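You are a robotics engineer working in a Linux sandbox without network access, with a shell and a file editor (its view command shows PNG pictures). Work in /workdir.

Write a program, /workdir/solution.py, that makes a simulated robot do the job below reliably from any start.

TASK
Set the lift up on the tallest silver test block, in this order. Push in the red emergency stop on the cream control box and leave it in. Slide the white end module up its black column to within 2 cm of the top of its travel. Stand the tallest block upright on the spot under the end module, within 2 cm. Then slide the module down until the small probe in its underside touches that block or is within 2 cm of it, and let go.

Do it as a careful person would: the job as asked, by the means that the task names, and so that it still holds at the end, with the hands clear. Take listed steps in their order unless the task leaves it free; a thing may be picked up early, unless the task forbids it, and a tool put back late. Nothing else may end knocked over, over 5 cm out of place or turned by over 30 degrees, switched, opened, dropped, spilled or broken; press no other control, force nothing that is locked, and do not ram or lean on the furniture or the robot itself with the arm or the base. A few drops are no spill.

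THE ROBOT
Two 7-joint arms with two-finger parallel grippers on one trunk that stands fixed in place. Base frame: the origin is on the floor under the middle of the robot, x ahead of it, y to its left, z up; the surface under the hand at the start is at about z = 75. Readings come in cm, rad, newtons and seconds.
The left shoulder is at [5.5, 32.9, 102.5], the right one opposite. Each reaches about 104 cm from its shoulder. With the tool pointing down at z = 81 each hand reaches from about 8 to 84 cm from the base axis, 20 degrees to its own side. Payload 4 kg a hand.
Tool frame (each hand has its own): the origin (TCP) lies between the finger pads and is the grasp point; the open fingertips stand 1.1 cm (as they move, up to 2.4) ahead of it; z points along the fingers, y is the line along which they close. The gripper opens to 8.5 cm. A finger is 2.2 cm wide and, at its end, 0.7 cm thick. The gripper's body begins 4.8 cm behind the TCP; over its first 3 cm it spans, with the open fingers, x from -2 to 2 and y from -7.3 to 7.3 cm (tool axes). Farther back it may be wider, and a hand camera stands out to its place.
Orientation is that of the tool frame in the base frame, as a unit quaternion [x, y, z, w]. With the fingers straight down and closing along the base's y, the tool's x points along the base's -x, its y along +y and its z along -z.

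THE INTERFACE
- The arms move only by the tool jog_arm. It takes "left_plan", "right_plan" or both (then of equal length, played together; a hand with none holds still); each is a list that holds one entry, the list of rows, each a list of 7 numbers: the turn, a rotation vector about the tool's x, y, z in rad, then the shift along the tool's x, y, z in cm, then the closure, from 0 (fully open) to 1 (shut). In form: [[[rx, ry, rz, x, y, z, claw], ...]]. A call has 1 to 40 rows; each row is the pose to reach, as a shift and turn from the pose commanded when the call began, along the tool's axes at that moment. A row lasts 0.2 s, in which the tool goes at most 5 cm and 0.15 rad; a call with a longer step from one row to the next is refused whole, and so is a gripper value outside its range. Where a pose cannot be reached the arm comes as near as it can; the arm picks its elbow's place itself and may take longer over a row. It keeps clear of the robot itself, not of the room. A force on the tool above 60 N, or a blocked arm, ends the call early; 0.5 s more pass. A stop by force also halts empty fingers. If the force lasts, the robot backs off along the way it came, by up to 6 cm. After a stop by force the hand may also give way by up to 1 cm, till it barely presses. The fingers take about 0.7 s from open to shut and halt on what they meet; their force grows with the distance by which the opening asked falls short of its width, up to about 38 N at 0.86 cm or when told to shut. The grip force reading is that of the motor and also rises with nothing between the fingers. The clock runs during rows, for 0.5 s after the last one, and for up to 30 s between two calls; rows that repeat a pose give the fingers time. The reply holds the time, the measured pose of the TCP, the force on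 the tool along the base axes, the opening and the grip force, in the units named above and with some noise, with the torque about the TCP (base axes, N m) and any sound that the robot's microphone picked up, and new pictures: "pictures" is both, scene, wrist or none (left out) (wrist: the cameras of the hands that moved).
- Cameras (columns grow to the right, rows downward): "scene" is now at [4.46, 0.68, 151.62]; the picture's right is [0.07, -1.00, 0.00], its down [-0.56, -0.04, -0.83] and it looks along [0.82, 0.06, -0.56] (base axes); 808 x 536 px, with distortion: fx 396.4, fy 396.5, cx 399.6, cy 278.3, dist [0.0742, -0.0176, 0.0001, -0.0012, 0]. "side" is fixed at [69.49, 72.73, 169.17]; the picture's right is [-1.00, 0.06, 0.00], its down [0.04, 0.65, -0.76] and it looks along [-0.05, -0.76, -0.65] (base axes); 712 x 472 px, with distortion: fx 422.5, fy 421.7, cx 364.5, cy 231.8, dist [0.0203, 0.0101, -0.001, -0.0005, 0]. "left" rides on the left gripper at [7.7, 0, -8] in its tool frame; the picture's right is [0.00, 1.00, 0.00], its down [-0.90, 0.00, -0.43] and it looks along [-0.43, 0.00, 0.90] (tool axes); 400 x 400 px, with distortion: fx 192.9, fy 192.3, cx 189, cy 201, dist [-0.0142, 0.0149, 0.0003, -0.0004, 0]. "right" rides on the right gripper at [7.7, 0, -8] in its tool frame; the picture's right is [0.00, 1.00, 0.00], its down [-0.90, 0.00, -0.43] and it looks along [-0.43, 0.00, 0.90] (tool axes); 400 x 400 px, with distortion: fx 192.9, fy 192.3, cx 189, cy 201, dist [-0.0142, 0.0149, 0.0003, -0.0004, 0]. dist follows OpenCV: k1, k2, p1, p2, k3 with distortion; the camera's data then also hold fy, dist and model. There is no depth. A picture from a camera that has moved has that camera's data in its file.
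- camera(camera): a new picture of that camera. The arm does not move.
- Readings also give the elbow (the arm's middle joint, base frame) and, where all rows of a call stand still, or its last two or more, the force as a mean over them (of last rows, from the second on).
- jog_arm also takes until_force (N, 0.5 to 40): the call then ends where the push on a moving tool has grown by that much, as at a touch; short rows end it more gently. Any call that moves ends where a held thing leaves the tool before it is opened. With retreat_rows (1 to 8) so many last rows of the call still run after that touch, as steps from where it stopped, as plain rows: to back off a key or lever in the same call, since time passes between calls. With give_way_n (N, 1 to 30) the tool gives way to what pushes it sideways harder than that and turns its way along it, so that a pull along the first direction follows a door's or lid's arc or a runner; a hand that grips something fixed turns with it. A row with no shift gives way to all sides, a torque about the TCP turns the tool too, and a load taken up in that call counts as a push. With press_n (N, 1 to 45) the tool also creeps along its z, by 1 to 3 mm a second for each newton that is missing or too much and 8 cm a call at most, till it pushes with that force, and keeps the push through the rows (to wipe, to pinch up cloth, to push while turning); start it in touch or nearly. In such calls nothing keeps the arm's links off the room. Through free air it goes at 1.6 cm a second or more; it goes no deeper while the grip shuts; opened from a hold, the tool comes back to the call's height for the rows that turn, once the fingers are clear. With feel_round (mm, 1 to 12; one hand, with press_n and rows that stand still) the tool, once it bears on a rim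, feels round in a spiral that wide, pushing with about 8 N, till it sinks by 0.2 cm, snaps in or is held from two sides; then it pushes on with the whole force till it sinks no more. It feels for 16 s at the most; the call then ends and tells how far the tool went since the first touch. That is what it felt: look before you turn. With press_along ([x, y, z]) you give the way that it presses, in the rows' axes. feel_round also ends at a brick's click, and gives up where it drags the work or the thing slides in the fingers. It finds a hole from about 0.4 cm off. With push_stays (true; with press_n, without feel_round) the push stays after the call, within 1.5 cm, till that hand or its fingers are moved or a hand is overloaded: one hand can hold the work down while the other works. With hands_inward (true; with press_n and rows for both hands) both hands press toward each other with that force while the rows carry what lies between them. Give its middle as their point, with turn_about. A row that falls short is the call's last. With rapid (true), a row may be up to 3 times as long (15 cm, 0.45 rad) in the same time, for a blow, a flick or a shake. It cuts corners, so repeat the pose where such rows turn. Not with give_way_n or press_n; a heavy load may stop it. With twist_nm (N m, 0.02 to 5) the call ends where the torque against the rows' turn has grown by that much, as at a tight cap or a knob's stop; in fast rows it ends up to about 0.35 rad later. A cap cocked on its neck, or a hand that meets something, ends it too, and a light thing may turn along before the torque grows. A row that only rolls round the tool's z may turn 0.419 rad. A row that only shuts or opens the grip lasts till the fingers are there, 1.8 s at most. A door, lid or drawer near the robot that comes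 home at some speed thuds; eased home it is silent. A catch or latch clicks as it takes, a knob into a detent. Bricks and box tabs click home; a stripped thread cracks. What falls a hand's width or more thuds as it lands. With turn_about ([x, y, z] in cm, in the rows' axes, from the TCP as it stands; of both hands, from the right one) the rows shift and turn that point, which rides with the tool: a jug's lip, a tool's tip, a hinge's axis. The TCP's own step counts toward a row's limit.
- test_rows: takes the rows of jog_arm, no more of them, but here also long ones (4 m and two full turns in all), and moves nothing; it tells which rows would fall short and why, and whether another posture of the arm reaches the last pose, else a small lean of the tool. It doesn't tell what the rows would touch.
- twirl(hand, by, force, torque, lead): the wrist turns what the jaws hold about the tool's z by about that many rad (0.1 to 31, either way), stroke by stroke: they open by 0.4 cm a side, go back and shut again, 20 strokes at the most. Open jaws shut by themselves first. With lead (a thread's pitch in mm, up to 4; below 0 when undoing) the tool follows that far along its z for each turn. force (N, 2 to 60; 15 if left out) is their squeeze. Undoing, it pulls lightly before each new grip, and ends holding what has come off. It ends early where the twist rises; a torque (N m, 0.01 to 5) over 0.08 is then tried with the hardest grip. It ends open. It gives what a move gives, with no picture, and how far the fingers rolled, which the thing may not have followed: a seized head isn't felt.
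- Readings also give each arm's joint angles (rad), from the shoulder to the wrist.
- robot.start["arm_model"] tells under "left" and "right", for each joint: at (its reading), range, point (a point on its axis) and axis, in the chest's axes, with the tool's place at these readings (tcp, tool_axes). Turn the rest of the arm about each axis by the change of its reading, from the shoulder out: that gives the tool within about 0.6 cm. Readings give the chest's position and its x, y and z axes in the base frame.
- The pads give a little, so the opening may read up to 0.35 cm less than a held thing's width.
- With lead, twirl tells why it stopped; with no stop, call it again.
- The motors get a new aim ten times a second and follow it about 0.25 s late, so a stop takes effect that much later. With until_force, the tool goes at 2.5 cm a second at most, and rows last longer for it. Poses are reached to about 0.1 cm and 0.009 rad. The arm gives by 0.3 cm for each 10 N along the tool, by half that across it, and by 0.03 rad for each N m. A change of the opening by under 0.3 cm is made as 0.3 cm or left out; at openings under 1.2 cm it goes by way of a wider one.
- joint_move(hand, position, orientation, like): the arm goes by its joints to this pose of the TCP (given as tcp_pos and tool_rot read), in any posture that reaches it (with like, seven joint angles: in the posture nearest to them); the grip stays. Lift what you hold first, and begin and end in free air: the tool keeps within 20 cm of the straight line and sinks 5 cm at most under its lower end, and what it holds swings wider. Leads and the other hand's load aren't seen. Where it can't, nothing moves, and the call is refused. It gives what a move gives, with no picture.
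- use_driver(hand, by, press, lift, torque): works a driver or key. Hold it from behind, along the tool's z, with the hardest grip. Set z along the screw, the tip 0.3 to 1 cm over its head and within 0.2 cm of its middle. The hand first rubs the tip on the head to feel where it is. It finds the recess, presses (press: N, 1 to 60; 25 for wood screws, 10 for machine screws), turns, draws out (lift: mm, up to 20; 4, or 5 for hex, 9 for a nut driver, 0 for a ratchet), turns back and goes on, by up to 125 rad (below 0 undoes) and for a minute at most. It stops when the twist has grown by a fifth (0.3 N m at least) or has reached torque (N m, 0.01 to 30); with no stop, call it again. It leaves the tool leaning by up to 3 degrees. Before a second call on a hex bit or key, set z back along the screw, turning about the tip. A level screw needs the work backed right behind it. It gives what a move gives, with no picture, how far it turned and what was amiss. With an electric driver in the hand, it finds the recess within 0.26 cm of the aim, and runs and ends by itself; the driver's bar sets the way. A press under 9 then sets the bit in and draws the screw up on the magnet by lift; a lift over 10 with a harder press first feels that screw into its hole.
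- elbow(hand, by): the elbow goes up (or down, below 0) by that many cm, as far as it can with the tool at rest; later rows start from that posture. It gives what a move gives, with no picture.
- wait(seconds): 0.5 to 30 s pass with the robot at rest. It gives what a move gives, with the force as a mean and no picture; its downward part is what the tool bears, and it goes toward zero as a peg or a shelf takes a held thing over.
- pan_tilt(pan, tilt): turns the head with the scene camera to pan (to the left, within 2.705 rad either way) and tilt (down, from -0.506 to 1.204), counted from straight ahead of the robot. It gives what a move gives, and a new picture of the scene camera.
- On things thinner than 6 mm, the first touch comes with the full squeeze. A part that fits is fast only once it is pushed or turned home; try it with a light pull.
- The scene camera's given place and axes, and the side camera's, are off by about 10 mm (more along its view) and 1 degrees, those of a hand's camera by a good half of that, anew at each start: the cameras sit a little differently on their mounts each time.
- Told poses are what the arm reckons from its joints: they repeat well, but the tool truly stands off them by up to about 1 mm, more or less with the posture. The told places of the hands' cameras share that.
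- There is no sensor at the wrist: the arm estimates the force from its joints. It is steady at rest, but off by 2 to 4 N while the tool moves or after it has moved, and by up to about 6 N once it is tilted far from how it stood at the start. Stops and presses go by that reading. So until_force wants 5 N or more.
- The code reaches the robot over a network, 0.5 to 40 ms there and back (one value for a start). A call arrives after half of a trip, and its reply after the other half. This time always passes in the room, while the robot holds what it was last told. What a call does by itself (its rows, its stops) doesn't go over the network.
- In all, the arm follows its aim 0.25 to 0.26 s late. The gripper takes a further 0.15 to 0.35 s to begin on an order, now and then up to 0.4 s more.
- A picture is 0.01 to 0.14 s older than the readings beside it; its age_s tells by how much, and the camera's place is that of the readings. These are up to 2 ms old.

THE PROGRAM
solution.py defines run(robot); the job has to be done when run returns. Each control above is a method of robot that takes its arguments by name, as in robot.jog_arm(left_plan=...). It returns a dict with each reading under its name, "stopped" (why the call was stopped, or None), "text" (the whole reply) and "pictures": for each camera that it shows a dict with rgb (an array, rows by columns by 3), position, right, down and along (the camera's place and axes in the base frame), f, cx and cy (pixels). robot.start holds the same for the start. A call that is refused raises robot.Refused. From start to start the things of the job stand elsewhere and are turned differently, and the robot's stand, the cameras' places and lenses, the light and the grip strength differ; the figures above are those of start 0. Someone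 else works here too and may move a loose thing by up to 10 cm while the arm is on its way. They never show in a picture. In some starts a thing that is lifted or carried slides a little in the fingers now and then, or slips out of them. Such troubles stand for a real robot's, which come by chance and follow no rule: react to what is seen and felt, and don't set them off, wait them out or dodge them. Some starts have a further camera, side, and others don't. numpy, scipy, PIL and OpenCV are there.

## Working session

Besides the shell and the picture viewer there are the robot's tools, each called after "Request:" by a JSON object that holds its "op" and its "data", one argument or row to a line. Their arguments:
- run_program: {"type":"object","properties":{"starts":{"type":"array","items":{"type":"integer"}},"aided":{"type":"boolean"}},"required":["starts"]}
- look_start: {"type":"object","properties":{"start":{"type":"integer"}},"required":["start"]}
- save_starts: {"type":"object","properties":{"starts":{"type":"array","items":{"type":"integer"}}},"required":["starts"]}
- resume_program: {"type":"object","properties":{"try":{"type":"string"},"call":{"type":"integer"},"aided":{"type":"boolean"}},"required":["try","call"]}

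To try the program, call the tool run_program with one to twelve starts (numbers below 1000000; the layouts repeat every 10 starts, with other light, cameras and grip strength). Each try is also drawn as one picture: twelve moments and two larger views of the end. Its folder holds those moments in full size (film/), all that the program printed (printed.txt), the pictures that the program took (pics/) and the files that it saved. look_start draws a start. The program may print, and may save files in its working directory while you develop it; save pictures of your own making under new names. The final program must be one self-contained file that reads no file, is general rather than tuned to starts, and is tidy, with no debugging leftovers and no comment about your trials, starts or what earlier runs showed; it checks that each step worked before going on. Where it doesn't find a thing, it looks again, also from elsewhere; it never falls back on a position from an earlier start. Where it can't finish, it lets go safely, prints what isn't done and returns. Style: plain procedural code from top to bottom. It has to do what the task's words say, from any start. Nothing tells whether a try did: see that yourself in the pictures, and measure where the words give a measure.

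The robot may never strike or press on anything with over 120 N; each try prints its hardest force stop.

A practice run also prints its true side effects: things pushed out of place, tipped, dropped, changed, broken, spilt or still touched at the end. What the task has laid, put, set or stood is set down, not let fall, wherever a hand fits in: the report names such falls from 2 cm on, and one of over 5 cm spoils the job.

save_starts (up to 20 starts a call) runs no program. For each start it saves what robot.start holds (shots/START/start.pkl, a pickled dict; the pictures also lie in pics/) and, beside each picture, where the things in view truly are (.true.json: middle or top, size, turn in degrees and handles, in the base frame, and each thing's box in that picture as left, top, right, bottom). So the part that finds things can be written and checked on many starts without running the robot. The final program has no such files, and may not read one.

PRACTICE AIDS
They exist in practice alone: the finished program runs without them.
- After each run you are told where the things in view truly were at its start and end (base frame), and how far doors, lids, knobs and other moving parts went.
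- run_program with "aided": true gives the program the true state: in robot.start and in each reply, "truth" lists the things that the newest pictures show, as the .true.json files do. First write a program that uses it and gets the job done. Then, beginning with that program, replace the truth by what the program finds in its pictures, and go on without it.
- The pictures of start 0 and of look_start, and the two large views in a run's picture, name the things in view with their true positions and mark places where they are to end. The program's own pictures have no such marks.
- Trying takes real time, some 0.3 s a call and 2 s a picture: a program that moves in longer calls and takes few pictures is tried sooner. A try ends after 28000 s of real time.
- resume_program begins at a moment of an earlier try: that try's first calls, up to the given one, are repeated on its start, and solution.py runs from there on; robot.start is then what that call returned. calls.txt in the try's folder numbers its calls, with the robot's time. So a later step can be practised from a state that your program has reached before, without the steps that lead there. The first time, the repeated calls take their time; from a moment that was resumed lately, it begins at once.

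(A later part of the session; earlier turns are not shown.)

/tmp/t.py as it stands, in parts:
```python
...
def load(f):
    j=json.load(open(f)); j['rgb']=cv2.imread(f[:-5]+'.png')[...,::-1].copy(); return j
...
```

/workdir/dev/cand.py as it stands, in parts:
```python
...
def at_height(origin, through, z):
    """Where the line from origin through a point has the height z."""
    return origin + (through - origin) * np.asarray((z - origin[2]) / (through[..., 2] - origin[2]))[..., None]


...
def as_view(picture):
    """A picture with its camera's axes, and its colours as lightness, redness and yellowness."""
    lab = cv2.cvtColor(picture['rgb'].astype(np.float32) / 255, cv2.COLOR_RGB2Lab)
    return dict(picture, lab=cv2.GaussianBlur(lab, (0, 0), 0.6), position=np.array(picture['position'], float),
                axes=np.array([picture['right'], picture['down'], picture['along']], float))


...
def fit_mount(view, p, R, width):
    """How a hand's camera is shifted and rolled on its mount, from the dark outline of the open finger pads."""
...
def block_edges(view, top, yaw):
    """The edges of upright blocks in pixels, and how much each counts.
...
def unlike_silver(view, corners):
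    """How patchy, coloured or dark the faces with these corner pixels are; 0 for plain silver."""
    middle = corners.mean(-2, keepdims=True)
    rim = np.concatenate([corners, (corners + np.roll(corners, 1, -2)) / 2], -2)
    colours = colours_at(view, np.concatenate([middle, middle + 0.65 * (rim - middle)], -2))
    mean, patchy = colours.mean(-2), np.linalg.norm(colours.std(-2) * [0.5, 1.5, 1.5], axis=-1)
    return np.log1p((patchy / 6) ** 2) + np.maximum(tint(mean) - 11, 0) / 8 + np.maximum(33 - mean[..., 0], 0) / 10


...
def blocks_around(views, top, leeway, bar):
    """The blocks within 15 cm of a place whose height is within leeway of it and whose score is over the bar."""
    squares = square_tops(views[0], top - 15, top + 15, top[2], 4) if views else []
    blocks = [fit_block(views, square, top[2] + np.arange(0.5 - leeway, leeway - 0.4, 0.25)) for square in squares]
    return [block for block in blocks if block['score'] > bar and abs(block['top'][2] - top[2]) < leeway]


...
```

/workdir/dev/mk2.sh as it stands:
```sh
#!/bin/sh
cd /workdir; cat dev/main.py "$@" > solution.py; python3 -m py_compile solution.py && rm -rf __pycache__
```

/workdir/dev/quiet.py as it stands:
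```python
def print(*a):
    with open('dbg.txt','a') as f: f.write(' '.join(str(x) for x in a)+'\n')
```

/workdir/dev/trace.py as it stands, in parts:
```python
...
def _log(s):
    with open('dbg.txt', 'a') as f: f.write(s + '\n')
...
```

```bash
cd /workdir && cat > dev/fp104.py <<'EOF'
import sys,glob,json; sys.path.insert(0,'/workdir/dev')
import numpy as np, cv2
from cand import *
d=glob.glob('/workdir/runs/018_start104')[0]; n=104; dy=-10
mounts={}
for h,y in (('left',33.58),('right',-33.56)):
    f=d+'/pics/000_%s.json'%h; j=json.load(open(f)); j['rgb']=cv2.imread(f[:-5]+'.png')[...,::-1].copy()
    m=fit_mount(as_view(j),np.array([37.36,y,112.92]),np.diag([-1.,1,-1]),8.52); mounts[h]=(m['shift'],m['roll'])
P=[]
for f in sorted(glob.glob(d+'/pics/*.json')):
    if 'true' in f or '000_' in f: continue
    j=json.load(open(f)); j['cam']=f[:-5].split('_')[-1]; j['file']=f; P.append(j)
def view(j):
    rgb=cv2.imread(j['file'][:-5]+'.png')[...,::-1].copy()
    v=as_view(dict(j,rgb=rgb))
    if j['cam'] in mounts:
        s,r=mounts[j['cam']]; v=dict(v,position=v['position']+s@v['axes'],axes=Rot.from_rotvec([0,0,-r]).as_matrix()@v['axes'])
    return v
S=[j for j in P if j['cam']=='scene']
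H=[j for j in P if j['cam']!='scene' and j['along'][2]<-.915 and j['file']>S[3]['file']]
ims=[]
for a,b in zip(H[::2],H[1::2]):
    va,vb=view(a),view(b); eye=(va['position']+vb['position'])/2
    place=at_height(eye,eye+Rot.from_rotvec(va['axes'][0]*np.radians(13.5)).apply(va['axes'][2]),84.5)
    ks=blocks_around([va,vb],place,5.5,0)
    print(a['file'][-14:],place.round(1),[(k['top'].round(1).tolist(),round(k['score'],2)) for k in ks])
    row=[]
    for v in (va,vb):
        im=v['rgb'][...,::-1].copy()
        for k in ks:
            if k['score']<1.2: continue
            e,_=block_edges(v,k['top'][None],np.array([k['yaw']]))
            for p,q in e[0]: cv2.line(im,tuple(p.round().astype(int)),tuple(q.round().astype(int)),(0,0,255),1)
        row.append(im)
    ims.append(np.vstack(row))
cv2.imwrite('dev/fp104.png',np.hstack(ims))
EOF
python3 dev/fp104.py
```

```text
/060_left.json [60.3 40.1 84.5] [([62.9, 41.3, 83.8], np.float64(2.0)), ([55.0, 39.8, 82.2], np.float64(2.04)), ([67.8, 24.6, 80.4], np.float64(0.56)), ([61.1, 41.2, 79.8], np.float64(0.67))]
067_right.json [ 50.7 -14.2  84.5] [([51.3, -14.3, 86.0], np.float64(1.92)), ([47.9, -13.1, 85.4], np.float64(0.31)), ([35.7, -29.9, 83.4], np.float64(0.09))]
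/073_left.json [95.  50.6 84.5] [([110.2, 57.5, 80.8], np.float64(1.52)), ([100.0, 56.6, 86.4], np.float64(0.56))]
/078_left.json [101.9  52.2  84.5] [([110.2, 57.5, 80.7], np.float64(1.55)), ([115.3, 59.0, 82.4], np.float64(0.79)), ([112.8, 52.6, 79.0], np.float64(1.12))]
```

View /workdir/dev/fp104.png

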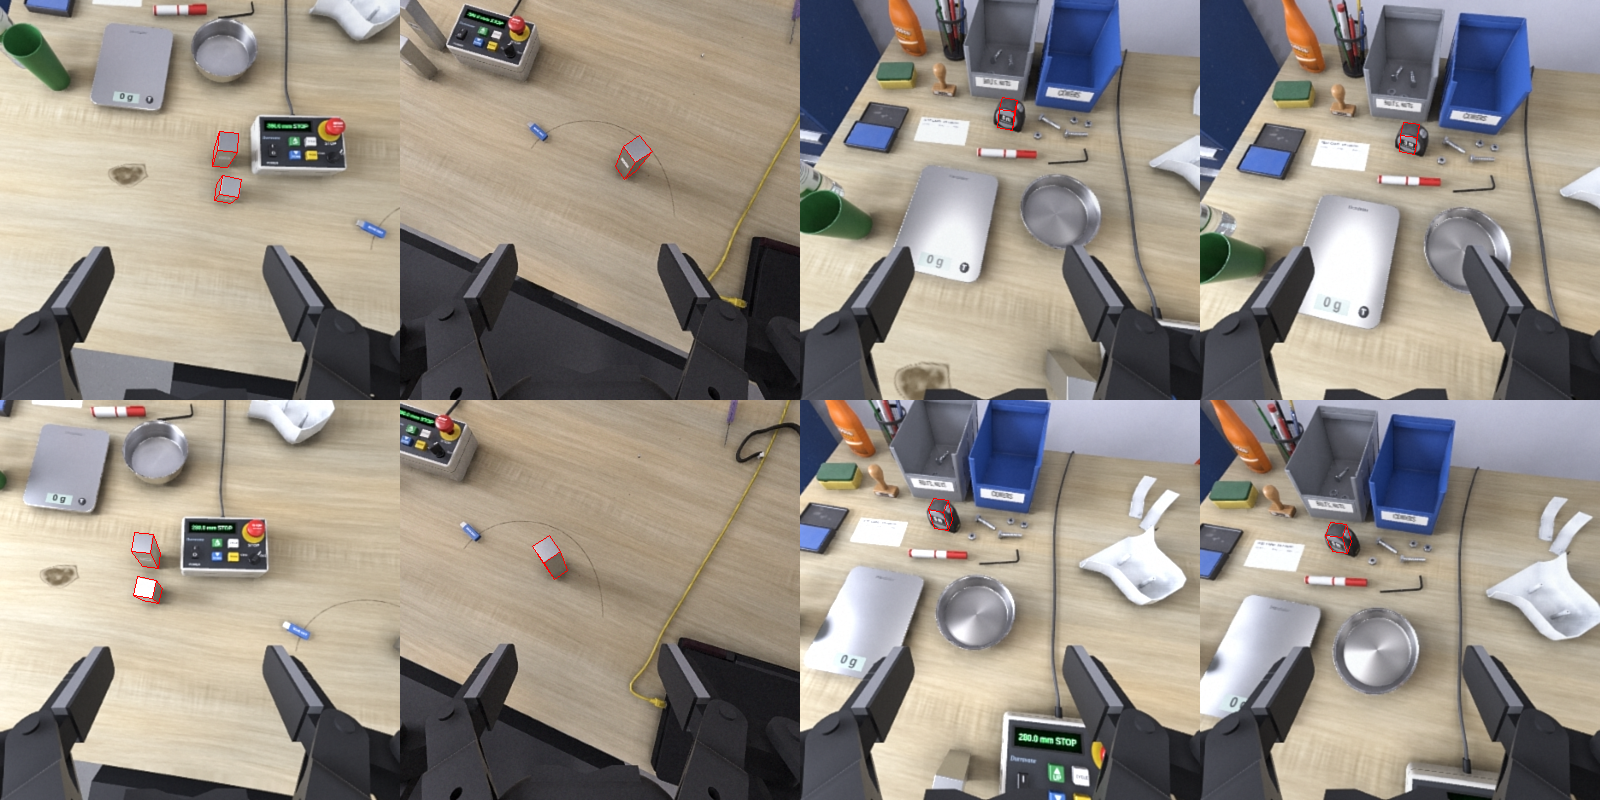

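```bash
cd /workdir && sed -i 's/np.maximum(33 - mean\[..., 0\], 0) \/ 10/np.maximum(36 - mean[..., 0], 0) \/ 10/' dev/cand.py && cp dev/main.py dev/main_v2.py && cp dev/cand.py dev/main.py && awk 'length>120{print FILENAME": "FNR}' dev/main.py; python3 dev/fp104.py; cat dev/trace.py; cat dev/inject2.py
```

```text
/060_left.json [60.3 40.1 84.5] [([62.9, 41.3, 83.8], np.float64(2.0)), ([55.0, 39.8, 82.2], np.float64(2.04)), ([67.0, 24.3, 80.4], np.float64(0.83)), ([61.1, 41.2, 79.8], np.float64(0.67))]
067_right.json [ 50.7 -14.2  84.5] [([51.3, -14.3, 86.0], np.float64(1.92)), ([47.9, -13.1, 85.4], np.float64(0.31)), ([49.4, -17.4, 86.7], np.float64(0.51))]
/073_left.json [95.  50.6 84.5] [([100.0, 56.6, 86.4], np.float64(0.56)), ([110.1, 57.5, 80.8], np.float64(1.46))]
/078_left.json [101.9  52.2  84.5] [([110.2, 57.5, 80.7], np.float64(1.55)), ([115.3, 59.0, 82.4], np.float64(0.79)), ([112.8, 52.6, 79.0], np.float64(1.12))]


# ---- development trace
def _fmt(x):
    if isinstance(x, dict):
        if 'lab' in x: return '<view>'
        if 'robot' in x: return ''
        return '{' + ' '.join('%s=%s' % (k, _fmt(v)) for k, v in x.items()) + '}'
    if isinstance(x, np.ndarray):
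        if x.shape == (3, 3): return 'R(az%.0f,p%.0f)' % (np.degrees(np.arctan2(x[1, 2] + x[1, 0] * 1e-3, x[0, 2] + x[0, 0] * 1e-3)), np.degrees(np.arcsin(np.clip(-x[2, 2], -1, 1))))
        return str(np.round(x, 2).tolist()) if x.size < 9 else '<arr>'
    if isinstance(x, (list, tuple)): return '[' + ' '.join(_fmt(v) for v in x) + ']'
    if isinstance(x, (float, np.floating)): return '%.2f' % x
    return str(x)
def _log(s):
    with open('dbg.txt', 'a') as f: f.write(s + '\n')
def _wrap(name, state=False):
    f = globals()[name]
    def g(*a, **k):
        r = f(*a, **k)
        s = '%s(%s %s) -> %s' % (name, ' '.join(_fmt(x) for x in a if not (isinstance(x, list) and x and isinstance(x[0], dict))), _fmt(k) if k else '', _fmt(r))
        if state:
            n, h = a[0]['now'], a[1]
            s = '    ' + s + ' | t%s %s F%s w%s q%s %s %s' % (n['t'], n[h + '_tcp_pos'], n[h + '_ft_force'], n[h + '_gripper_width'], np.round(n[h + '_joint angles'], 2).tolist(), n.get('heard') or '', (n['stopped'] or '')[:110])
        _log(s); return r
    globals()[name] = g
for _n in ('swing', 'jog'): _wrap(_n, True)
for _n in ('fit_mount', 'stop_at_height', 'locate_stop', 'push_cap', 'scan_module', 'fit_module', 'locate_module', 'travel_left', 'take_module', 'raise_module', 'lower_module', 'square_tops', 'fit_block', 'locate_tallest', 'held_top', 'stands_under', 'take_block', 'carry_block', 'place_block'): _wrap(_n)
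_climb = climb
def climb(score, *a, **k):
    r = _climb(score, *a, **k)
    if 'held_top' in score.__qualname__: _log('  held fit ' + _fmt(r))
    return r


_once = set()
_locate_stop = locate_stop
def locate_stop(rig):
    cap = _locate_stop(rig)
    if 'stop' not in _once:
        _once.add('stop'); return cap + [5, -7, 0]
    return cap
_locate_tallest = locate_tallest
def locate_tallest(rig, spot, known=None):
    block = _locate_tallest(rig, spot, known)
    if 'block' not in _once:
        _once.add('block'); return dict(block, top=block['top'] + [7, 7, 0], yaw=block['yaw'] + 0.5)
    return block
_stands_under = stands_under
def stands_under(rig, module, block):
    r = _stands_under(rig, module, block)
    if 'under' not in _once:
        _once.add('under'); return False
    return r
```

```bash
cd /workdir && cat > dev/inject3.py <<'EOF'


import inspect as _inspect
_swing0 = swing
_state = {'skip': True, 'tops': 0}
def swing(rig, hand, p, R, swivel=0.0):
    if any(f.function == 'hover_before' for f in _inspect.stack(0)[:4]) and _state['skip']:
        _state['skip'] = False
        _log('injected: first hover refused')
        return False
    return _swing0(rig, hand, p, R, swivel)
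_held_top = held_top
def held_top(rig, hand):
    _state['tops'] += 1
    if _state['tops'] == 3:
        raise RuntimeError('injected fault while carrying')
    return _held_top(rig, hand)
EOF
dev/mk2.sh dev/trace.py dev/inject3.py
```

```text
(no output)
```

Request:
{"op": "run_program", "data": {
  "starts": [4,8],
  "aided": true
}}

```text
start 4: the program ran to its end; ended at 168 s after 70 calls; force stops 0; side effects: none; picture: runs/025_start4/film.png
truly, at the start (base frame, cm): emergency stop middle [70.1, 20.3, 81.5], slid to 0.0 (shut 0.0, open 0.7); end module middle [111.2, -18.1, 95.1], slid to 2.0 (shut 0.0, open 28.0); tall test block middle [51.2, -14.3, 80.5], turned -123.0 degrees; spot under the end module top [94.8, -16.5, 75.0], turned -90.0 degrees; network plug tab middle [33.4, -45.9, 77.0], turned to -0.0 degrees (shut 0.0, open 14.0); network plug middle [33.4, -45.8, 76.2], turned -174.0 degrees; short test block middle [55.0, 40.0, 78.7], turned -93.0 degrees; power switch middle [64.2, 31.8, 79.8], turned to 20.0 degrees (shut 0.0, open 20.0); down button middle [63.8, 27.3, 79.8], slid to -0.0 (shut 0.0, open 0.3); middle test block middle [63.0, 41.5, 79.5], turned -88.0 degrees; probe button middle [64.1, 24.0, 79.8], slid to -0.0 (shut 0.0, open 0.3); speed dial middle [64.2, 19.7, 80.4], turned to 70.0 degrees (shut 0.0, open 70.0); up button middle [66.6, 27.6, 79.8], slid to -0.0 (shut 0.0, open 0.3)
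truly, at the end (base frame, cm): emergency stop middle [70.1, 20.3, 80.8], slid to 0.7 (shut 0.0, open 0.7); end module middle [111.2, -18.1, 121.1], slid to 28.0 (shut 0.0, open 28.0); tall test block middle [80.3, -15.7, 80.5], turned -154.0 degrees; spot under the end module top [94.8, -16.5, 75.0], turned -90.0 degrees; short test block middle [55.0, 40.0, 78.7], turned -93.0 degrees; laptop lid middle [36.5, -65.9, 78.5], turned to -0.0 degrees (shut -1.0, open 135.0); network plug middle [33.4, -45.8, 76.2], turned -174.0 degrees; middle test block middle [63.0, 41.5, 79.5], turned -88.0 degrees; laptop middle [36.9, -65.8, 76.8], turned -84.0 degrees; power switch middle [64.2, 31.8, 79.8], turned to 20.0 degrees (shut 0.0, open 20.0)
truly, parts that move: emergency stop slides from 0 (shut) to 7 (open) mm: 0 at the start, 0 to 7 on the way, 7 at the end; end module slides from 0 (shut) to 280 (open) mm: 20 at the start, 20 to 280 on the way, 280 at the end; network plug tab turns from 0 (shut) to 14 (open) degrees: -0 at the start, -0 to -0 on the way, -0 at the end; power switch turns from 0 (shut) to 20 (open) degrees: 20 at the start, 20 to 20 on the way, 20 at the end; down button slides from 0 (shut) to 3 (open) mm: -0 at the start, -0 to -0 on the way, -0 at the end; probe button slides from 0 (shut) to 3 (open) mm: -0 at the start, -0 to -0 on the way, -0 at the end; speed dial turns from 0 (shut) to 70 (open) degrees: 70 at the start, 70 to 70 on the way, 70 at the end; up button slides from 0 (shut) to 3 (open) mm: -0 at the start, -0 to -0 on the way, -0 at the end
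Not done: stand the block under it, slide the module down; injected fault while carrying.

start 8: the program ran to its end; ended at 160 s after 71 calls; force stops 1, the hardest at 60 N; side effects: none; picture: runs/025_start8/film.png
truly, at the start (base frame, cm): emergency stop middle [70.1, 20.3, 81.5], slid to 0.0 (shut 0.0, open 0.7); end module middle [111.2, -18.1, 95.1], slid to 2.0 (shut 0.0, open 28.0); tall test block middle [51.2, 0.8, 80.5], turned 95.0 degrees; spot under the end module top [94.8, -16.5, 75.0], turned -90.0 degrees; network plug middle [33.4, -45.8, 76.2], turned -174.0 degrees; short test block middle [55.0, 40.0, 78.7], turned -93.0 degrees; power switch middle [64.2, 31.8, 79.8], turned to 20.0 degrees (shut 0.0, open 20.0); down button middle [63.8, 27.3, 79.8], slid to -0.0 (shut 0.0, open 0.3); middle test block middle [63.0, 41.5, 79.5], turned -88.0 degrees; probe button middle [64.1, 24.0, 79.8], slid to -0.0 (shut 0.0, open 0.3); speed dial middle [64.2, 19.7, 80.4], turned to 70.0 degrees (shut 0.0, open 70.0); up button middle [66.6, 27.6, 79.8], slid to -0.0 (shut 0.0, open 0.3)
truly, at the end (base frame, cm): emergency stop middle [70.1, 20.3, 80.8], slid to 0.7 (shut 0.0, open 0.7); end module middle [111.2, -18.1, 121.1], slid to 28.0 (shut 0.0, open 28.0); tall test block middle [73.4, -7.8, 80.5], turned 98.0 degrees; spot under the end module top [94.8, -16.5, 75.0], turned -90.0 degrees; short test block middle [55.0, 40.0, 78.7], turned -93.0 degrees; laptop lid middle [36.5, -65.9, 78.5], turned to -0.0 degrees (shut -1.0, open 135.0); network plug middle [33.4, -45.8, 76.2], turned -174.0 degrees; middle test block middle [63.0, 41.5, 79.5], turned -88.0 degrees; laptop middle [36.9, -65.8, 76.8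], turned -84.0 degrees; power switch middle [64.2, 31.8, 79.8], turned to 20.0 degrees (shut 0.0, open 20.0)
truly, parts that move: emergency stop slides from 0 (shut) to 7 (open) mm: 0 at the start, 0 to 7 on the way, 7 at the end; end module slides from 0 (shut) to 280 (open) mm: 20 at the start, 20 to 280 on the way, 280 at the end; power switch turns from 0 (shut) to 20 (open) degrees: 20 at the start, 20 to 20 on the way, 20 at the end; down button slides from 0 (shut) to 3 (open) mm: -0 at the start, -0 to -0 on the way, -0 at the end; probe button slides from 0 (shut) to 3 (open) mm: -0 at the start, -0 to -0 on the way, -0 at the end; speed dial turns from 0 (shut) to 70 (open) degrees: 70 at the start, 70 to 70 on the way, 70 at the end; up button slides from 0 (shut) to 3 (open) mm: -0 at the start, -0 to -0 on the way, -0 at the end; laptop lid turns from -1 (shut) to 135 (open) degrees: -0 at the start, -0 to -0 on the way, -0 at the end
Not done: stand the block under it, slide the module down; injected fault while carrying.
```

```bash
cd /workdir && cut -c1-330 runs/025_start8/dbg.txt | grep -n -i -B6 -A6 "force on\|60 N\|stopped\|above" | head -70; grep -n -i "force" runs/025_start8/calls.txt | head
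```

```text
8-locate_stop( ) -> [70.64, 20.49, 82.04]
9-    swing( left [70.64, 20.49, 100.04] R(az-11,p90) 0.00 ) -> True | t37.3 [70.65, 20.48, 99.95] F[-0.6, -0.7, -0.8] w8.53 q[0.2, 0.97, 0.04, 0.45, -0.04, 1.72, 0.01]  
10-    jog( left [0.0, 0.0, 0.0] {claw=1.00}) -> True | t39.2 [70.64, 20.47, 100.0] F[0.3, -1.1, 0.3] w0.0 q[0.2, 0.97, 0.04, 0.45, -0.04, 1.72, 0.01]  
11-    jog( left [-0.0, 0.02, -10.96] None {claw=1.00 step=2.00}) -> True | t40.9 [70.65, 20.53, 89.12] F[0.1, -0.5, -1.2] w0.0 q[0.19, 0.98, -0.0, 0.78, 0.0, 1.38, 0.0]  
12-stop_at_height(<view> 81.64 ) -> [70.22, 20.47, 81.64]
13-    jog( left [-0.43, -0.06, -3.08] None {step=1.00 until_force=15}) -> True | t42.7 [70.24, 20.43, 86.01] F[0.7, -1.9, -0.5] w0.0 q[0.19, 0.99, -0.0, 0.86, 0.0, 1.29, -0.0]  
14:    jog( left [-0.0, -0.0, -4.0] {step=0.25 until_force=25}) -> False | t46.0 [70.18, 20.44, 84.4] F[0.0, -0.9, 4.3] w0.0 q[0.19, 1.0, -0.0, 0.88, 0.0, 1.25, -0.0] click stopped in row 14 (left hand): the force on the tool changed by as much as was asked; the commanded pose now l
15-    jog( left [0.47, 0.09, 4.72] None {step=2.00}) -> True | t47.2 [70.65, 20.6, 89.11] F[1.3, -0.9, -1.5] w0.0 q[0.18, 0.98, -0.0, 0.78, 0.0, 1.38, 0.0]  
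16-stop_at_height(<view> 81.64 ) -> [70.62, 20.4, 81.64]
17-stop_at_height(<view> 80.94 ) -> [70.27, 20.45, 80.94]
18-push_cap( left [70.64, 20.49, 82.04] ) -> True
19-    jog( left [-0.0, 0.0, 11.0] {step=2.00}) -> True | t48.9 [70.65, 20.59, 100.01] F[1.6, -1.3, -0.9] w0.0 q[0.19, 0.97, 0.0, 0.45, -0.0, 1.72, 0.0]  
20-    jog( left [0.0, 0.0, 0.0] {claw=0.00}) -> True | t50.6 [70.66, 20.59, 100.04] F[1.4, -1.3, -0.5] w8.48 q[0.19, 0.97, 0.0, 0.45, -0.0, 1.72, 0.0]  
--
40-    jog( right [0.0, 0.0, 2.65] {step=0.60}) -> True | t84.2 [94.66, -16.29, 112.82] F[6.1, 10.0, -6.1] w7.24 q[0.83, 1.24, 1.36, 1.18, 0.15, -0.22, -1.34]  
41-    jog( right [0.0, 0.0, 2.58] {step=0.60}) -> True | t85.8 [94.67, -16.31, 115.42] F[7.1, 7.1, -4.5] w7.24 q[0.82, 1.18, 1.32, 1.15, 0.2, -0.19, -1.32]  
42-    jog( right [0.0, 0.0, 2.6] {step=0.60}) -> True | t87.3 [94.69, -16.3, 117.93] F[3.1, 5.3, -7.4] w7.24 q[0.8, 1.12, 1.27, 1.12, 0.25, -0.16, -1.29]  
43-    jog( right [0.0, 0.0, 2.51] {step=0.60}) -> True | t88.8 [94.73, -16.29, 120.38] F[2.9, 5.9, -7.2] w7.24 q[0.78, 1.06, 1.21, 1.08, 0.29, -0.11, -1.26]  
44-    jog( right [0.0, 0.0, 2.45] {step=0.60}) -> True | t90.3 [94.75, -16.3, 122.81] F[4.0, 7.4, -7.4] w7.24 q[0.75, 1.0, 1.14, 1.04, 0.33, -0.07, -1.22]  
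45-    jog( right [0.0, 0.0, 2.43] {step=0.60}) -> True | t91.8 [94.8, -16.32, 123.24] F[-3.0, 5.8, -13.1] w7.24 q[0.73, 0.97, 1.07, 1.01, 0.37, -0.02, -1.18]  
46:    jog( right [0.0, 0.0, 0.43] {step=0.60}) -> False | t92.7 [94.97, -16.51, 123.45] F[6.7, 6.8, -0.6] w6.96 q[0.71, 0.96, 1.05, 1.01, 0.38, -0.03, -1.16]  stopped in row 1 (right hand): the force on the tool passed its limit at 60 N (the readings are from after the
47-    jog( right [0.0, 0.0, 0.0] {claw=0.00}) -> True | t94.1 [94.97, -16.53, 123.47] F[2.8, 1.4, -0.1] w8.53 q[0.71, 0.96, 1.05, 1.01, 0.38, -0.03, -1.16]  
48-    jog( right [-9.95, 0.95, 0.0] {step=2.00}) -> True | t95.6 [84.88, -15.55, 123.7] F[3.0, 1.0, 0.3] w8.53 q[1.03, 0.89, 1.32, 1.43, 0.28, -0.19, -1.14]  
49-    jog( right [-8.96, 0.85, 0.0] {step=2.00}) -> True | t97.2 [75.87, -14.73, 123.92] F[3.0, 2.2, 1.0] w8.53 q[1.31, 0.86, 1.51, 1.71, 0.28, -0.26, -1.13]  
50-fit_module(<view> {tip=[94.93, -16.44, 109.85] az=-0.10 score=1.64} [0.20 0.20 0.40] 6 ) -> {tip=[94.88, -16.44, 109.82] az=-0.09 score=1.57}
51-travel_left(<view> {tip=[94.88, -16.44, 109.82] az=-0.09 score=1.57} ) -> -0.20
52-raise_module( ) -> {tip=[94.88, -16.44, 109.82] az=-0.09 score=1.57}
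```

```bash
cd /workdir && grep -n "jog\|swing\|inject" runs/025_start8/dbg.txt | cut -c1-300
```

```text
3:    swing( left [45.0, 52.0, 114.0] R(az-15,p55) 0.00 ) -> True | t12.3 [44.96, 52.04, 114.04] F[-0.7, -0.9, -2.1] w8.53 q[-0.87, 0.03, -0.04, 1.7, -0.59, 1.17, 1.26]  
4:    swing( right [45.0, -52.0, 114.0] R(az15,p55) 0.00 ) -> True | t19.6 [44.95, -52.05, 113.96] F[0.2, 1.4, -0.3] w8.53 q[-0.51, 0.02, 0.33, 1.72, -0.6, 1.16, 1.27]  
6:    swing( left [53.59, 32.77, 100.4] R(az-10,p43) 0.00 ) -> True | t28.9 [53.59, 32.72, 100.36] F[-1.3, -1.6, -2.4] w8.53 q[-0.19, 0.1, -0.06, 2.29, 1.39, -0.22, -1.17]  
7:    jog( left [-2.68, -15.73, 0.04] None ) -> True | t31.5 [50.93, 17.05, 100.47] F[1.2, -0.6, -1.4] w8.53 q[1.61, 0.18, 1.28, 2.31, 0.05, -0.03, -0.29]  
9:    swing( left [70.64, 20.49, 100.04] R(az-11,p90) 0.00 ) -> True | t37.3 [70.65, 20.48, 99.95] F[-0.6, -0.7, -0.8] w8.53 q[0.2, 0.97, 0.04, 0.45, -0.04, 1.72, 0.01]  
10:    jog( left [0.0, 0.0, 0.0] {claw=1.00}) -> True | t39.2 [70.64, 20.47, 100.0] F[0.3, -1.1, 0.3] w0.0 q[0.2, 0.97, 0.04, 0.45, -0.04, 1.72, 0.01]  
11:    jog( left [-0.0, 0.02, -10.96] None {claw=1.00 step=2.00}) -> True | t40.9 [70.65, 20.53, 89.12] F[0.1, -0.5, -1.2] w0.0 q[0.19, 0.98, -0.0, 0.78, 0.0, 1.38, 0.0]  
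13:    jog( left [-0.43, -0.06, -3.08] None {step=1.00 until_force=15}) -> True | t42.7 [70.24, 20.43, 86.01] F[0.7, -1.9, -0.5] w0.0 q[0.19, 0.99, -0.0, 0.86, 0.0, 1.29, -0.0]  
14:    jog( left [-0.0, -0.0, -4.0] {step=0.25 until_force=25}) -> False | t46.0 [70.18, 20.44, 84.4] F[0.0, -0.9, 4.3] w0.0 q[0.19, 1.0, -0.0, 0.88, 0.0, 1.25, -0.0] click stopped in row 14 (left hand): the force on the tool changed by as much as was asked; the commanded pose now l
15:    jog( left [0.47, 0.09, 4.72] None {step=2.00}) -> True | t47.2 [70.65, 20.6, 89.11] F[1.3, -0.9, -1.5] w0.0 q[0.18, 0.98, -0.0, 0.78, 0.0, 1.38, 0.0]  
19:    jog( left [-0.0, 0.0, 11.0] {step=2.00}) -> True | t48.9 [70.65, 20.59, 100.01] F[1.6, -1.3, -0.9] w0.0 q[0.19, 0.97, 0.0, 0.45, -0.0, 1.72, 0.0]  
20:    jog( left [0.0, 0.0, 0.0] {claw=0.00}) -> True | t50.6 [70.66, 20.59, 100.04] F[1.4, -1.3, -0.5] w8.48 q[0.19, 0.97, 0.0, 0.45, -0.0, 1.72, 0.0]  
21:    swing( left [45.0, 52.0, 114.0] R(az-15,p55) 0.00 ) -> True | t55.0 [44.96, 52.0, 113.97] F[0.9, 2.0, -0.6] w8.48 q[-0.76, 0.03, 0.08, 1.71, -0.59, 1.16, 1.27]  
26:    swing( right [77.52, -14.76, 102.74] R(az-5,p0) 1.30 ) -> True | t66.5 [77.48, -14.72, 102.77] F[3.0, 1.1, 0.8] w8.53 q[1.2, 1.31, 1.33, 1.85, -0.29, -0.58, -1.01]  
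29:    swing( right [84.65, -15.53, 97.04] R(az-5,p0) 1.55 ) -> True | t68.8 [84.66, -15.56, 97.05] F[2.2, 1.7, 0.9] w8.53 q[1.08, 1.65, 1.53, 1.61, -0.16, -0.44, -1.48]  
31:    jog( right [3.0, -0.19, -0.13] None {step=1.50}) -> True | t70.0 [87.63, -15.66, 96.91] F[2.8, 2.0, 1.0] w8.53 q[1.01, 1.65, 1.54, 1.5, -0.18, -0.4, -1.46]  
32:    jog( right [7.0, -0.75, 0.01] None {step=0.50 until_force=12}) -> True | t73.5 [94.65, -16.56, 96.91] F[2.2, 1.8, 0.3] w8.53 q[0.85, 1.65, 1.57, 1.22, -0.2, -0.28, -1.45]  
33:    jog( right [0.0, 0.0, 0.0] {claw=1.00}) -> True | t75.2 [94.65, -16.27, 96.94] F[6.0, 4.8, 1.2] w7.24 q[0.85, 1.64, 1.55, 1.22, -0.19, -0.28, -1.45]  
35:    jog( right [0.0, 0.0, 3.0] {step=0.60}) -> True | t76.7 [94.67, -16.29, 99.57] F[7.4, 6.0, -5.4] w7.24 q[0.85, 1.57, 1.53, 1.22, -0.1, -0.28, -1.47]  
36:    jog( right [0.0, 0.0, 2.63] {step=0.60}) -> True | t78.2 [94.63, -16.28, 102.25] F[3.0, 5.4, -7.2] w7.24 q[0.85, 1.51, 1.5, 1.23, -0.05, -0.28, -1.45]  
37:    jog( right [0.0, 0.0, 2.68] {step=0.60}) -> True | t79.7 [94.66, -16.28, 104.93] F[2.5, 8.2, -5.7] w7.24 q[0.85, 1.44, 1.47, 1.23, 0.0, -0.28, -1.42]  
38:    jog( right [0.0, 0.0, 2.68] {step=0.60}) -> True | t81.2 [94.67, -16.29, 107.59] F[3.1, 7.5, -7.0] w7.24 q[0.84, 1.37, 1.44, 1.22, 0.05, -0.27, -1.4]  
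39:    jog( right [0.0, 0.0, 2.66] {step=0.60}) -> True | t82.7 [94.65, -16.29, 110.24] F[6.6, 10.3, -6.5] w7.24 q[0.84, 1.31, 1.4, 1.2, 0.1, -0.25, -1.37]  
40:    jog( right [0.0, 0.0, 2.65] {step=0.60}) -> True | t84.2 [94.66, -16.29, 112.82] F[6.1, 10.0, -6.1] w7.24 q[0.83, 1.24, 1.36, 1.18, 0.15, -0.22, -1.34]  
41:    jog( right [0.0, 0.0, 2.58] {step=0.60}) -> True | t85.8 [94.67, -16.31, 115.42] F[7.1, 7.1, -4.5] w7.24 q[0.82, 1.18, 1.32, 1.15, 0.2, -0.19, -1.32]  
42:    jog( right [0.0, 0.0, 2.6] {step=0.60}) -> True | t87.3 [94.69, -16.3, 117.93] F[3.1, 5.3, -7.4] w7.24 q[0.8, 1.12, 1.27, 1.12, 0.25, -0.16, -1.29]  
43:    jog( right [0.0, 0.0, 2.51] {step=0.60}) -> True | t88.8 [94.73, -16.29, 120.38] F[2.9, 5.9, -7.2] w7.24 q[0.78, 1.06, 1.21, 1.08, 0.29, -0.11, -1.26]  
44:    jog( right [0.0, 0.0, 2.45] {step=0.60}) -> True | t90.3 [94.75, -16.3, 122.81] F[4.0, 7.4, -7.4] w7.24 q[0.75, 1.0, 1.14, 1.04, 0.33, -0.07, -1.22]  
45:    jog( right [0.0, 0.0, 2.43] {step=0.60}) -> True | t91.8 [94.8, -16.32, 123.24] F[-3.0, 5.8, -13.1] w7.24 q[0.73, 0.97, 1.07, 1.01, 0.37, -0.02, -1.18]  
46:    jog( right [0.0, 0.0, 0.43] {step=0.60}) -> False | t92.7 [94.97, -16.51, 123.45] F[6.7, 6.8, -0.6] w6.96 q[0.71, 0.96, 1.05, 1.01, 0.38, -0.03, -1.16]  stopped in row 1 (right hand): the force on the tool passed its limit at 60 N (the readings are from after the
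47:    jog( right [0.0, 0.0, 0.0] {claw=0.00}) -> True | t94.1 [94.97, -16.53, 123.47] F[2.8, 1.4, -0.1] w8.53 q[0.71, 0.96, 1.05, 1.01, 0.38, -0.03, -1.16]  
48:    jog( right [-9.95, 0.95, 0.0] {step=2.00}) -> True | t95.6 [84.88, -15.55, 123.7] F[3.0, 1.0, 0.3] w8.53 q[1.03, 0.89, 1.32, 1.43, 0.28, -0.19, -1.14]  
49:    jog( right [-8.96, 0.85, 0.0] {step=2.00}) -> True | t97.2 [75.87, -14.73, 123.92] F[3.0, 2.2, 1.0] w8.53 q[1.31, 0.86, 1.51, 1.71, 0.28, -0.26, -1.13]  
53:    swing( right [45.0, -52.0, 114.0] R(az15,p55) 0.00 ) -> True | t105.5 [44.99, -52.02, 114.01] F[1.5, 0.2, -0.8] w8.53 q[-0.45, 0.02, 0.39, 1.73, -0.6, 1.16, 1.28]  
56:    swing( left [45.38, 16.66, 106.94] R(az-33,p56) 0.00 ) -> True | t113.6 [45.37, 16.6, 106.96] F[0.3, -2.1, -1.2] w8.48 q[0.24, -0.08, -0.03, 2.04, -0.28, 0.63, 0.48]  
57:    jog( left [-8.65, -13.4, -0.02] None ) -> True | t115.3 [36.71, 3.22, 106.98] F[1.2, -1.2, -2.4] w8.48 q[0.34, -0.07, -0.52, 2.02, 0.22, 0.62, -0.44]  
63:    swing( left [47.92, 47.83, 106.94] R(az9,p56) 0.00 ) -> True | t119.0 [47.93, 47.9, 106.95] F[1.1, -1.8, -1.5] w8.48 q[-0.43, -0.04, 0.03, 2.0, -0.28, 0.62, 0.48]  
64:    jog( left [2.56, -15.87, -0.01] None ) -> True | t120.8 [50.51, 31.94, 106.95] F[0.9, 1.3, -1.6] w8.48 q[-0.23, -0.03, -0.35, 1.98, 0.26, 0.62, -0.46]  
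71:    swing( left [45.0, 52.0, 114.0] R(az-15,p55) 0.00 ) -> True | t126.7 [44.98, 52.06, 114.03] F[-0.2, -0.3, -2.0] w8.48 q[-0.68, 0.02, 0.15, 1.71, -0.59, 1.16, 1.26]  
72:injected: first hover refused
73:    swing( right [43.74, -0.09, 97.93] R(az5,p30) 0.40 ) -> True | t133.1 [43.72, -0.1, 97.9] F[1.7, 2.4, 0.0] w8.53 q[1.51, 0.43, 0.38, 2.22, -1.48, -0.74, 0.57]  
79:    jog( right [1.0, 0.35, -11.9] R(az4,p30) ) -> True | t134.5 [44.79, 0.28, 85.95] F[1.8, 1.4, -0.1] w8.53 q[1.42, 0.79, 0.3, 2.24, -1.18, -0.8, 0.04]  
85:    jog( right [-0.14, 0.03, 0.04] R(az5,p30) ) -> True | t135.4 [44.61, 0.29, 86.06] F[2.1, 0.7, 0.6] w8.53 q[1.42, 0.78, 0.3, 2.25, -1.16, -0.8, 0.03]  
86:    jog( right [6.52, 0.56, -3.82] None {step=1.00 until_force=12}) -> True | t138.9 [51.09, 0.81, 82.25] F[2.4, 2.3, -0.2] w8.53 q[1.26, 0.91, 0.31, 2.14, -0.97, -0.78, -0.05]  
87:    jog( right [0.0, 0.0, 0.0] {claw=1.00}) -> True | t141.2 [51.08, 0.8, 82.24] F[2.5, 1.9, -0.4] w3.6 q[1.26, 0.91, 0.31, 2.14, -0.97, -0.78, -0.05]  
91:    jog( right [0.0, 0.0, 1.6] {step=0.50}) -> True | t142.6 [51.12, 0.84, 83.87] F[1.8, 2.3, -3.4] w3.6 q[1.27, 0.86, 0.32, 2.14, -1.0, -0.75, -0.0]  
92:    jog( right [10.91, -4.34, 0.0] R(az6,p30) {step=1.50}) -> True | t144.7 [62.08, -3.54, 83.82] F[1.3, 1.1, -4.1] w3.6 q[0.96, 0.88, 0.33, 2.04, -0.63, -0.7, -0.07]  
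95:    jog( right [10.97, -4.35, 0.0] R(az8,p30) {step=1.50}) -> True | t146.9 [72.98, -7.84, 83.9] F[1.6, 2.5, -3.4] w3.6 q[0.68, 0.92, 0.3, 1.82, -0.36, -0.58, -0.09]  
96:    jog( right [-0.0, -0.0, -1.9] {step=0.20 until_force=10}) -> True | t149.4 [73.09, -7.83, 82.45] F[1.7, 0.6, 5.0] w3.6 q[0.68, 0.96, 0.28, 1.82, -0.35, -0.6, -0.1]  
97:    jog( right [0.0, 0.0, 0.0] {claw=0.00}) -> True | t151.7 [73.04, -7.8, 82.45] F[1.4, 1.7, 0.3] w8.53 q[0.68, 0.96, 0.28, 1.82, -0.35, -0.6, -0.1]  
98:    jog( right [-6.87, -0.92, 4.0] {step=2.00}) -> True | t153.0 [66.12, -8.75, 85.97] F[2.4, 0.8, 0.1] w8.53 q[0.75, 0.82, 0.29, 2.05, -0.39, -0.7, -0.1]  
99:    jog( right [0.0, 0.0, 12.03] ) -> True | t154.6 [66.13, -8.81, 98.0] F[1.7, 1.9, -0.2] w8.53 q[0.87, 0.55, 0.45, 2.0, -0.5, -0.38, 0.1]  
100:    swing( right [45.0, -52.0, 114.0] R(az15,p55) 0.00 ) -> True | t159.8 [44.93, -52.0, 114.04] F[1.3, 0.8, -0.2] w8.53 q[-0.65, 0.02, 0.18, 1.72, -0.6, 1.16, 1.26]  
```

```bash
cd /workdir && ls runs | tr '\n' ' '; echo; for d in runs/024_* runs/025_start4; do echo $d; grep "{step=0.60}" $d/dbg.txt | tail -3 | cut -c1-200; done
```

```text
002_start0 003_start0 004_start0 005_start0 006_start0 007_start0 008_start1 008_start2 008_start3 008_start4 008_start5 008_start6 008_start7 008_start8 008_start9 009_start20 010_start20 011_start21 011_start22 011_start23 011_start24 011_start25 011_start26 011_start27 011_start28 011_start29 012_start28 012_start32 012_start39 013_start20 014_start25 015_start25 016_start25 017_start25 018_start100 018_start101 018_start102 018_start103 018_start104 018_start105 018_start106 018_start107 018_start108 018_start109 019_start104 019_start107 020_start107 021_start107 022_start107 023_start107 024_start1061 024_start1179 024_start217 024_start327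 024_start437 024_start512 024_start624 024_start738 024_start843 024_start956 025_start4 025_start8 
runs/024_start1061
    jog( right [0.0, 0.0, 2.92] {step=0.60}) -> True | t79.1 [94.64, -11.27, 120.15] F[4.7, 1.8, -4.4] w7.24 q[0.82, 1.1, 1.23, 1.0, 0.07, 0.0, -1.08]  
    jog( right [0.0, 0.0, 2.85] {step=0.60}) -> True | t81.1 [94.65, -11.41, 123.13] F[1.9, -4.2, -2.7] w6.96 q[0.8, 1.05, 1.18, 0.94, 0.1, 0.05, -1.03]  
    jog( right [0.0, 0.0, 2.98] {step=0.60}) -> True | t82.6 [94.65, -11.42, 123.27] F[-13.8, -9.4, -14.1] w6.96 q[0.78, 1.03, 1.13, 0.92, 0.12, 0.1, -1.0]  
runs/024_start1179
    jog( right [0.0, 0.0, 2.68] {step=0.60}) -> True | t88.8 [94.83, -11.4, 121.38] F[4.9, -5.6, -9.4] w6.97 q[0.81, 1.08, 1.21, 0.96, 0.07, 0.03, -1.05]  
    jog( right [0.0, 0.0, 2.64] {step=0.60}) -> True | t90.4 [94.86, -11.4, 123.28] F[-1.9, -10.1, -14.9] w6.97 q[0.79, 1.05, 1.17, 0.92, 0.09, 0.08, -1.01]  
    jog( right [0.0, 0.0, 1.9] {step=0.60}) -> True | t91.7 [94.92, -11.4, 123.34] F[-10.7, -8.6, -17.1] w6.97 q[0.77, 1.03, 1.13, 0.9, 0.1, 0.11, -0.98]  
runs/024_start217
    jog( right [0.0, 0.0, 2.92] {step=0.60}) -> True | t83.9 [94.71, -6.48, 123.18] F[-2.6, -1.3, -8.7] w6.95 q[0.82, 1.1, 1.21, 0.81, 0.04, 0.17, -1.02]  
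    jog( right [0.0, 0.0, 2.76] {step=0.60}) -> True | t85.4 [94.71, -6.46, 123.55] F[-17.6, -6.0, -14.0] w6.95 q[0.8, 1.08, 1.17, 0.78, 0.04, 0.21, -0.99]  
    jog( right [0.0, 0.0, 0.37] {step=0.60}) -> True | t86.1 [94.74, -6.47, 123.57] F[-20.2, -6.9, -14.8] w6.95 q[0.8, 1.08, 1.17, 0.78, 0.05, 0.22, -0.98]  
runs/024_start327
    jog( right [0.0, 0.0, 2.42] {step=0.60}) -> True | t89.3 [94.87, -6.37, 121.62] F[4.9, 5.4, -2.7] w7.25 q[0.83, 1.13, 1.26, 0.83, -0.09, 0.16, -0.96]  
    jog( right [0.0, 0.0, 2.36] {step=0.60}) -> True | t90.9 [94.85, -6.55, 123.22] F[0.2, 2.3, -5.9] w6.96 q[0.81, 1.09, 1.21, 0.79, -0.07, 0.2, -0.91]  
    jog( right [0.0, 0.0, 1.6] {step=0.60}) -> False | t92.5 [94.97, -6.55, 123.26] F[2.2, 5.9, -0.1] w6.96 q[0.8, 1.09, 1.2, 0.77, -0.07, 0.22, -0.9]  stopped in row 3 (right hand): the arm was block
runs/024_start437
    jog( right [0.0, 0.0, 2.8] {step=0.60}) -> True | t85.6 [94.76, -6.45, 122.06] F[0.9, 0.5, -13.1] w6.97 q[0.83, 1.13, 1.27, 0.82, -0.03, 0.18, -1.02]  
    jog( right [0.0, 0.0, 2.82] {step=0.60}) -> True | t87.1 [94.83, -6.44, 123.37] F[-7.0, 0.7, -15.9] w6.97 q[0.81, 1.11, 1.23, 0.78, -0.02, 0.22, -0.98]  
    jog( right [0.0, 0.0, 1.31] {step=0.60}) -> True | t88.2 [94.89, -6.45, 123.39] F[-14.3, -4.0, -15.5] w6.97 q[0.8, 1.1, 1.22, 0.76, -0.02, 0.24, -0.97]  
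runs/024_start512
    jog( right [0.0, 0.0, 2.99] {step=0.60}) -> True | t83.8 [94.82, -11.45, 120.56] F[0.3, -6.5, -6.2] w6.96 q[0.81, 1.1, 1.23, 0.97, 0.06, 0.02, -1.06]  
    jog( right [0.0, 0.0, 2.8] {step=0.60}) -> True | t85.3 [94.81, -11.46, 123.26] F[4.1, -2.1, -5.9] w6.96 q[0.79, 1.05, 1.17, 0.92, 0.09, 0.07, -1.02]  
    jog( right [0.0, 0.0, 2.7] {step=0.60}) -> True | t86.8 [94.84, -11.47, 123.37] F[-13.6, -8.6, -16.2] w6.96 q[0.77, 1.03, 1.13, 0.9, 0.1, 0.11, -0.99]  
runs/024_start624
    jog( right [0.0, 0.0, 2.37] {step=0.60}) -> True | t81.7 [94.76, -16.3, 122.47] F[5.6, 2.9, -7.6] w7.23 q[0.75, 1.01, 1.14, 1.04, 0.34, -0.06, -1.23]  
    jog( right [0.0, 0.0, 2.28] {step=0.60}) -> True | t83.0 [94.86, -16.31, 123.15] F[-0.7, 1.1, -21.1] w7.23 q[0.73, 0.98, 1.08, 1.01, 0.37, -0.02, -1.2]  
    jog( right [0.0, 0.0, 0.68] {step=0.60}) -> True | t83.9 [94.98, -16.31, 123.18] F[-8.8, -3.2, -16.1] w7.23 q[0.72, 0.97, 1.06, 1.0, 0.38, -0.0, -1.18]  
runs/024_start738
    jog( right [0.0, 0.0, 2.89] {step=0.60}) -> True | t83.8 [94.63, -16.32, 122.57] F[1.1, -0.6, -5.7] w7.25 q[0.76, 1.02, 1.17, 1.05, 0.35, -0.08, -1.26]  
    jog( right [0.0, 0.0, 2.91] {step=0.60}) -> True | t85.3 [94.75, -16.3, 123.0] F[-9.4, -5.3, -13.6] w7.25 q[0.74, 0.98, 1.09, 1.02, 0.39, -0.03, -1.23]  
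    jog( right [0.0, 0.0, 0.43] {step=0.60}) -> False | t86.6 [94.83, -16.34, 123.05] F[-2.0, -0.9, -11.3] w7.25 q[0.73, 0.97, 1.06, 1.01, 0.39, -0.02, -1.21]  stopped in row 1 (right hand): the arm w
runs/024_start843
    jog( right [0.0, 0.0, 2.36] {step=0.60}) -> True | t87.6 [94.84, -11.43, 122.23] F[-1.6, 7.9, -12.0] w6.96 q[0.79, 1.04, 1.15, 0.96, 0.13, 0.02, -1.04]  
    jog( right [0.0, 0.0, 2.43] {step=0.60}) -> True | t89.2 [94.86, -11.43, 123.27] F[-6.4, 0.8, -14.6] w6.96 q[0.77, 1.02, 1.12, 0.92, 0.14, 0.08, -1.01]  
    jog( right [0.0, 0.0, 1.04] {step=0.60}) -> True | t90.1 [94.9, -11.43, 123.31] F[-14.2, -0.7, -16.8] w6.96 q[0.77, 1.02, 1.1, 0.91, 0.14, 0.09, -1.0]  
runs/024_start956
    jog( right [0.0, 0.0, 2.56] {step=0.60}) -> True | t83.0 [94.68, -16.42, 121.04] F[1.8, 2.6, -7.8] w6.95 q[0.78, 1.05, 1.21, 1.08, 0.34, -0.1, -1.27]  
    jog( right [0.0, 0.0, 2.54] {step=0.60}) -> True | t84.5 [94.69, -16.42, 123.33] F[0.7, 2.4, -9.5] w6.95 q[0.75, 1.0, 1.14, 1.03, 0.38, -0.05, -1.24]  
    jog( right [0.0, 0.0, 2.29] {step=0.60}) -> True | t85.9 [94.72, -16.41, 123.37] F[-12.7, 0.3, -15.7] w6.95 q[0.73, 0.97, 1.08, 1.01, 0.4, -0.02, -1.21]  
runs/025_start4
    jog( right [0.0, 0.0, 2.57] {step=0.60}) -> True | t93.0 [94.85, -16.48, 121.22] F[2.4, -0.9, -6.6] w6.95 q[0.76, 1.04, 1.19, 1.07, 0.31, -0.1, -1.24]  
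    jog( right [0.0, 0.0, 2.64] {step=0.60}) -> True | t94.5 [94.91, -16.47, 123.26] F[3.3, 0.8, -13.8] w6.95 q[0.74, 0.99, 1.11, 1.02, 0.35, -0.05, -1.2]  
    jog( right [0.0, 0.0, 2.04] {step=0.60}) -> True | t95.8 [94.99, -16.52, 123.3] F[-8.1, -2.9, -12.3] w6.95 q[0.72, 0.98, 1.07, 1.0, 0.37, -0.02, -1.18]  
```

```bash
cd /workdir && grep -n "def raise_module" -B2 -A24 dev/main_v1.py; cat dev/hard.py; sed -n 28,42p runs/025_start8/calls.txt | cut -c1-250
```

```text
520-
521-
522:def raise_module(rig):
523-    """Slides the module up till it holds the hand back. With its elbow level the arm lifts best."""
524-    module = None
525-    for swivel in (1.55, 1.3, 1.7, 1.55):
526-        module = module or locate_module(rig)
527-        hand = nearer_hand(rig, module['tip'])
528-        module = take_module(rig, hand, module, swivel)
529-        if module is None:
530-            continue
531-        for aim in tcp(rig, hand)[2] + 3 * np.arange(1, 13):
532-            if not jog(rig, hand, 3 * UP, step=0.6) or aim - tcp(rig, hand)[2] > 1.5:
533-                break
534-        module, view = release_module(rig, hand, module)
535-        if module and travel_left(view, module) < 1.3:
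536-            return module
537-    raise RuntimeError('the end module does not go to the top')
538-
539-
540-def lower_module(rig, module, block):
541-    """Slides the module down till its probe is just over the block; gives the module as it is left."""
542-    for swivel in (1.3, 1.1, 1.5, 1.3):
543-        module = module or locate_module(rig)
544-        hand = nearer_hand(rig, module['tip'])
545-        module = take_module(rig, hand, module, swivel)
546-        if module is None:


_jog0 = jog
_tag = ['']
_count = {}
def jog(rig, hand, *a, **k):
    r = _jog0(rig, hand, *a, **k)
    s = rig['now']['stopped']
    if s:
        key = (_tag[0], s.split('): ')[-1][:60])
        _count[key] = _count.get(key, 0) + 1
        with open('dbg.txt', 'a') as f: f.write('%s %s %s %s\n' % (_tag[0], rig['now'][hand + '_tcp_pos'], rig['now'][hand + '_ft_force'], s))
    return r
def run(robot):
    rig = {'robot': robot, 'now': robot.start, 'arms': robot.start['arm_model'], 'claw': {}, 'axes': {}, 'mount': {}}
    for hand in HANDS:
        rig['claw'][hand] = 0.0
        rig['axes'][hand] = tool_axes(rig, hand)
        rig['mount'][hand] = dict(shift=np.zeros(3), roll=0.0, score=1.2)
        hand_view(rig, hand, robot.start['pictures'].get(hand))
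    chance = np.random.default_rng(1)
    cap = locate_stop(rig); hand = 'left'
    swing(rig, hand, cap + 18 * UP, tool_frame(bearing(shoulder(rig, hand), cap), np.pi / 2))
    set_claw(rig, hand, 1.0)
    _tag[0] = 'cap'
    for _ in range(20):
        go(rig, hand, cap + (4 + chance.uniform(0, .3)) * UP, step=2.0)
        jog(rig, hand, -4 * UP, step=0.25, until_force=25)
    back_off(rig, hand, 15); set_claw(rig, hand, 0.0)
    hand = 'right'
    _tag[0] = 'take'
    module = take_module(rig, hand, locate_module(rig), 1.55)
    for _ in range(25):
        _tag[0] = 'lift'
        lift_to_stop(rig, hand)
        _tag[0] = 'open'
        set_claw(rig, hand, 0.0)
        grip, R = module_grip(module)
        go(rig, hand, np.r_[grip[:2], 122.9])
        _tag[0] = 'close'
        set_claw(rig, hand, 1.0)
        _tag[0] = 'down'
        jog(rig, hand, -chance.uniform(4, 8) * UP, step=0.8, until_force=35)
    release_module(rig, hand, module)
    for k, v in _count.items(): print(k, v)
28 78.2 s jog_arm
29 79.7 s jog_arm
30 81.2 s jog_arm
31 82.7 s jog_arm
32 84.2 s jog_arm
33 85.8 s jog_arm
34 87.3 s jog_arm
35 88.8 s jog_arm
36 90.3 s jog_arm
37 91.8 s jog_arm
38 92.7 s jog_arm
39 94.1 s jog_arm
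40 95.6 s jog_arm
41 95.7 s camera
42 97.2 s jog_arm
```

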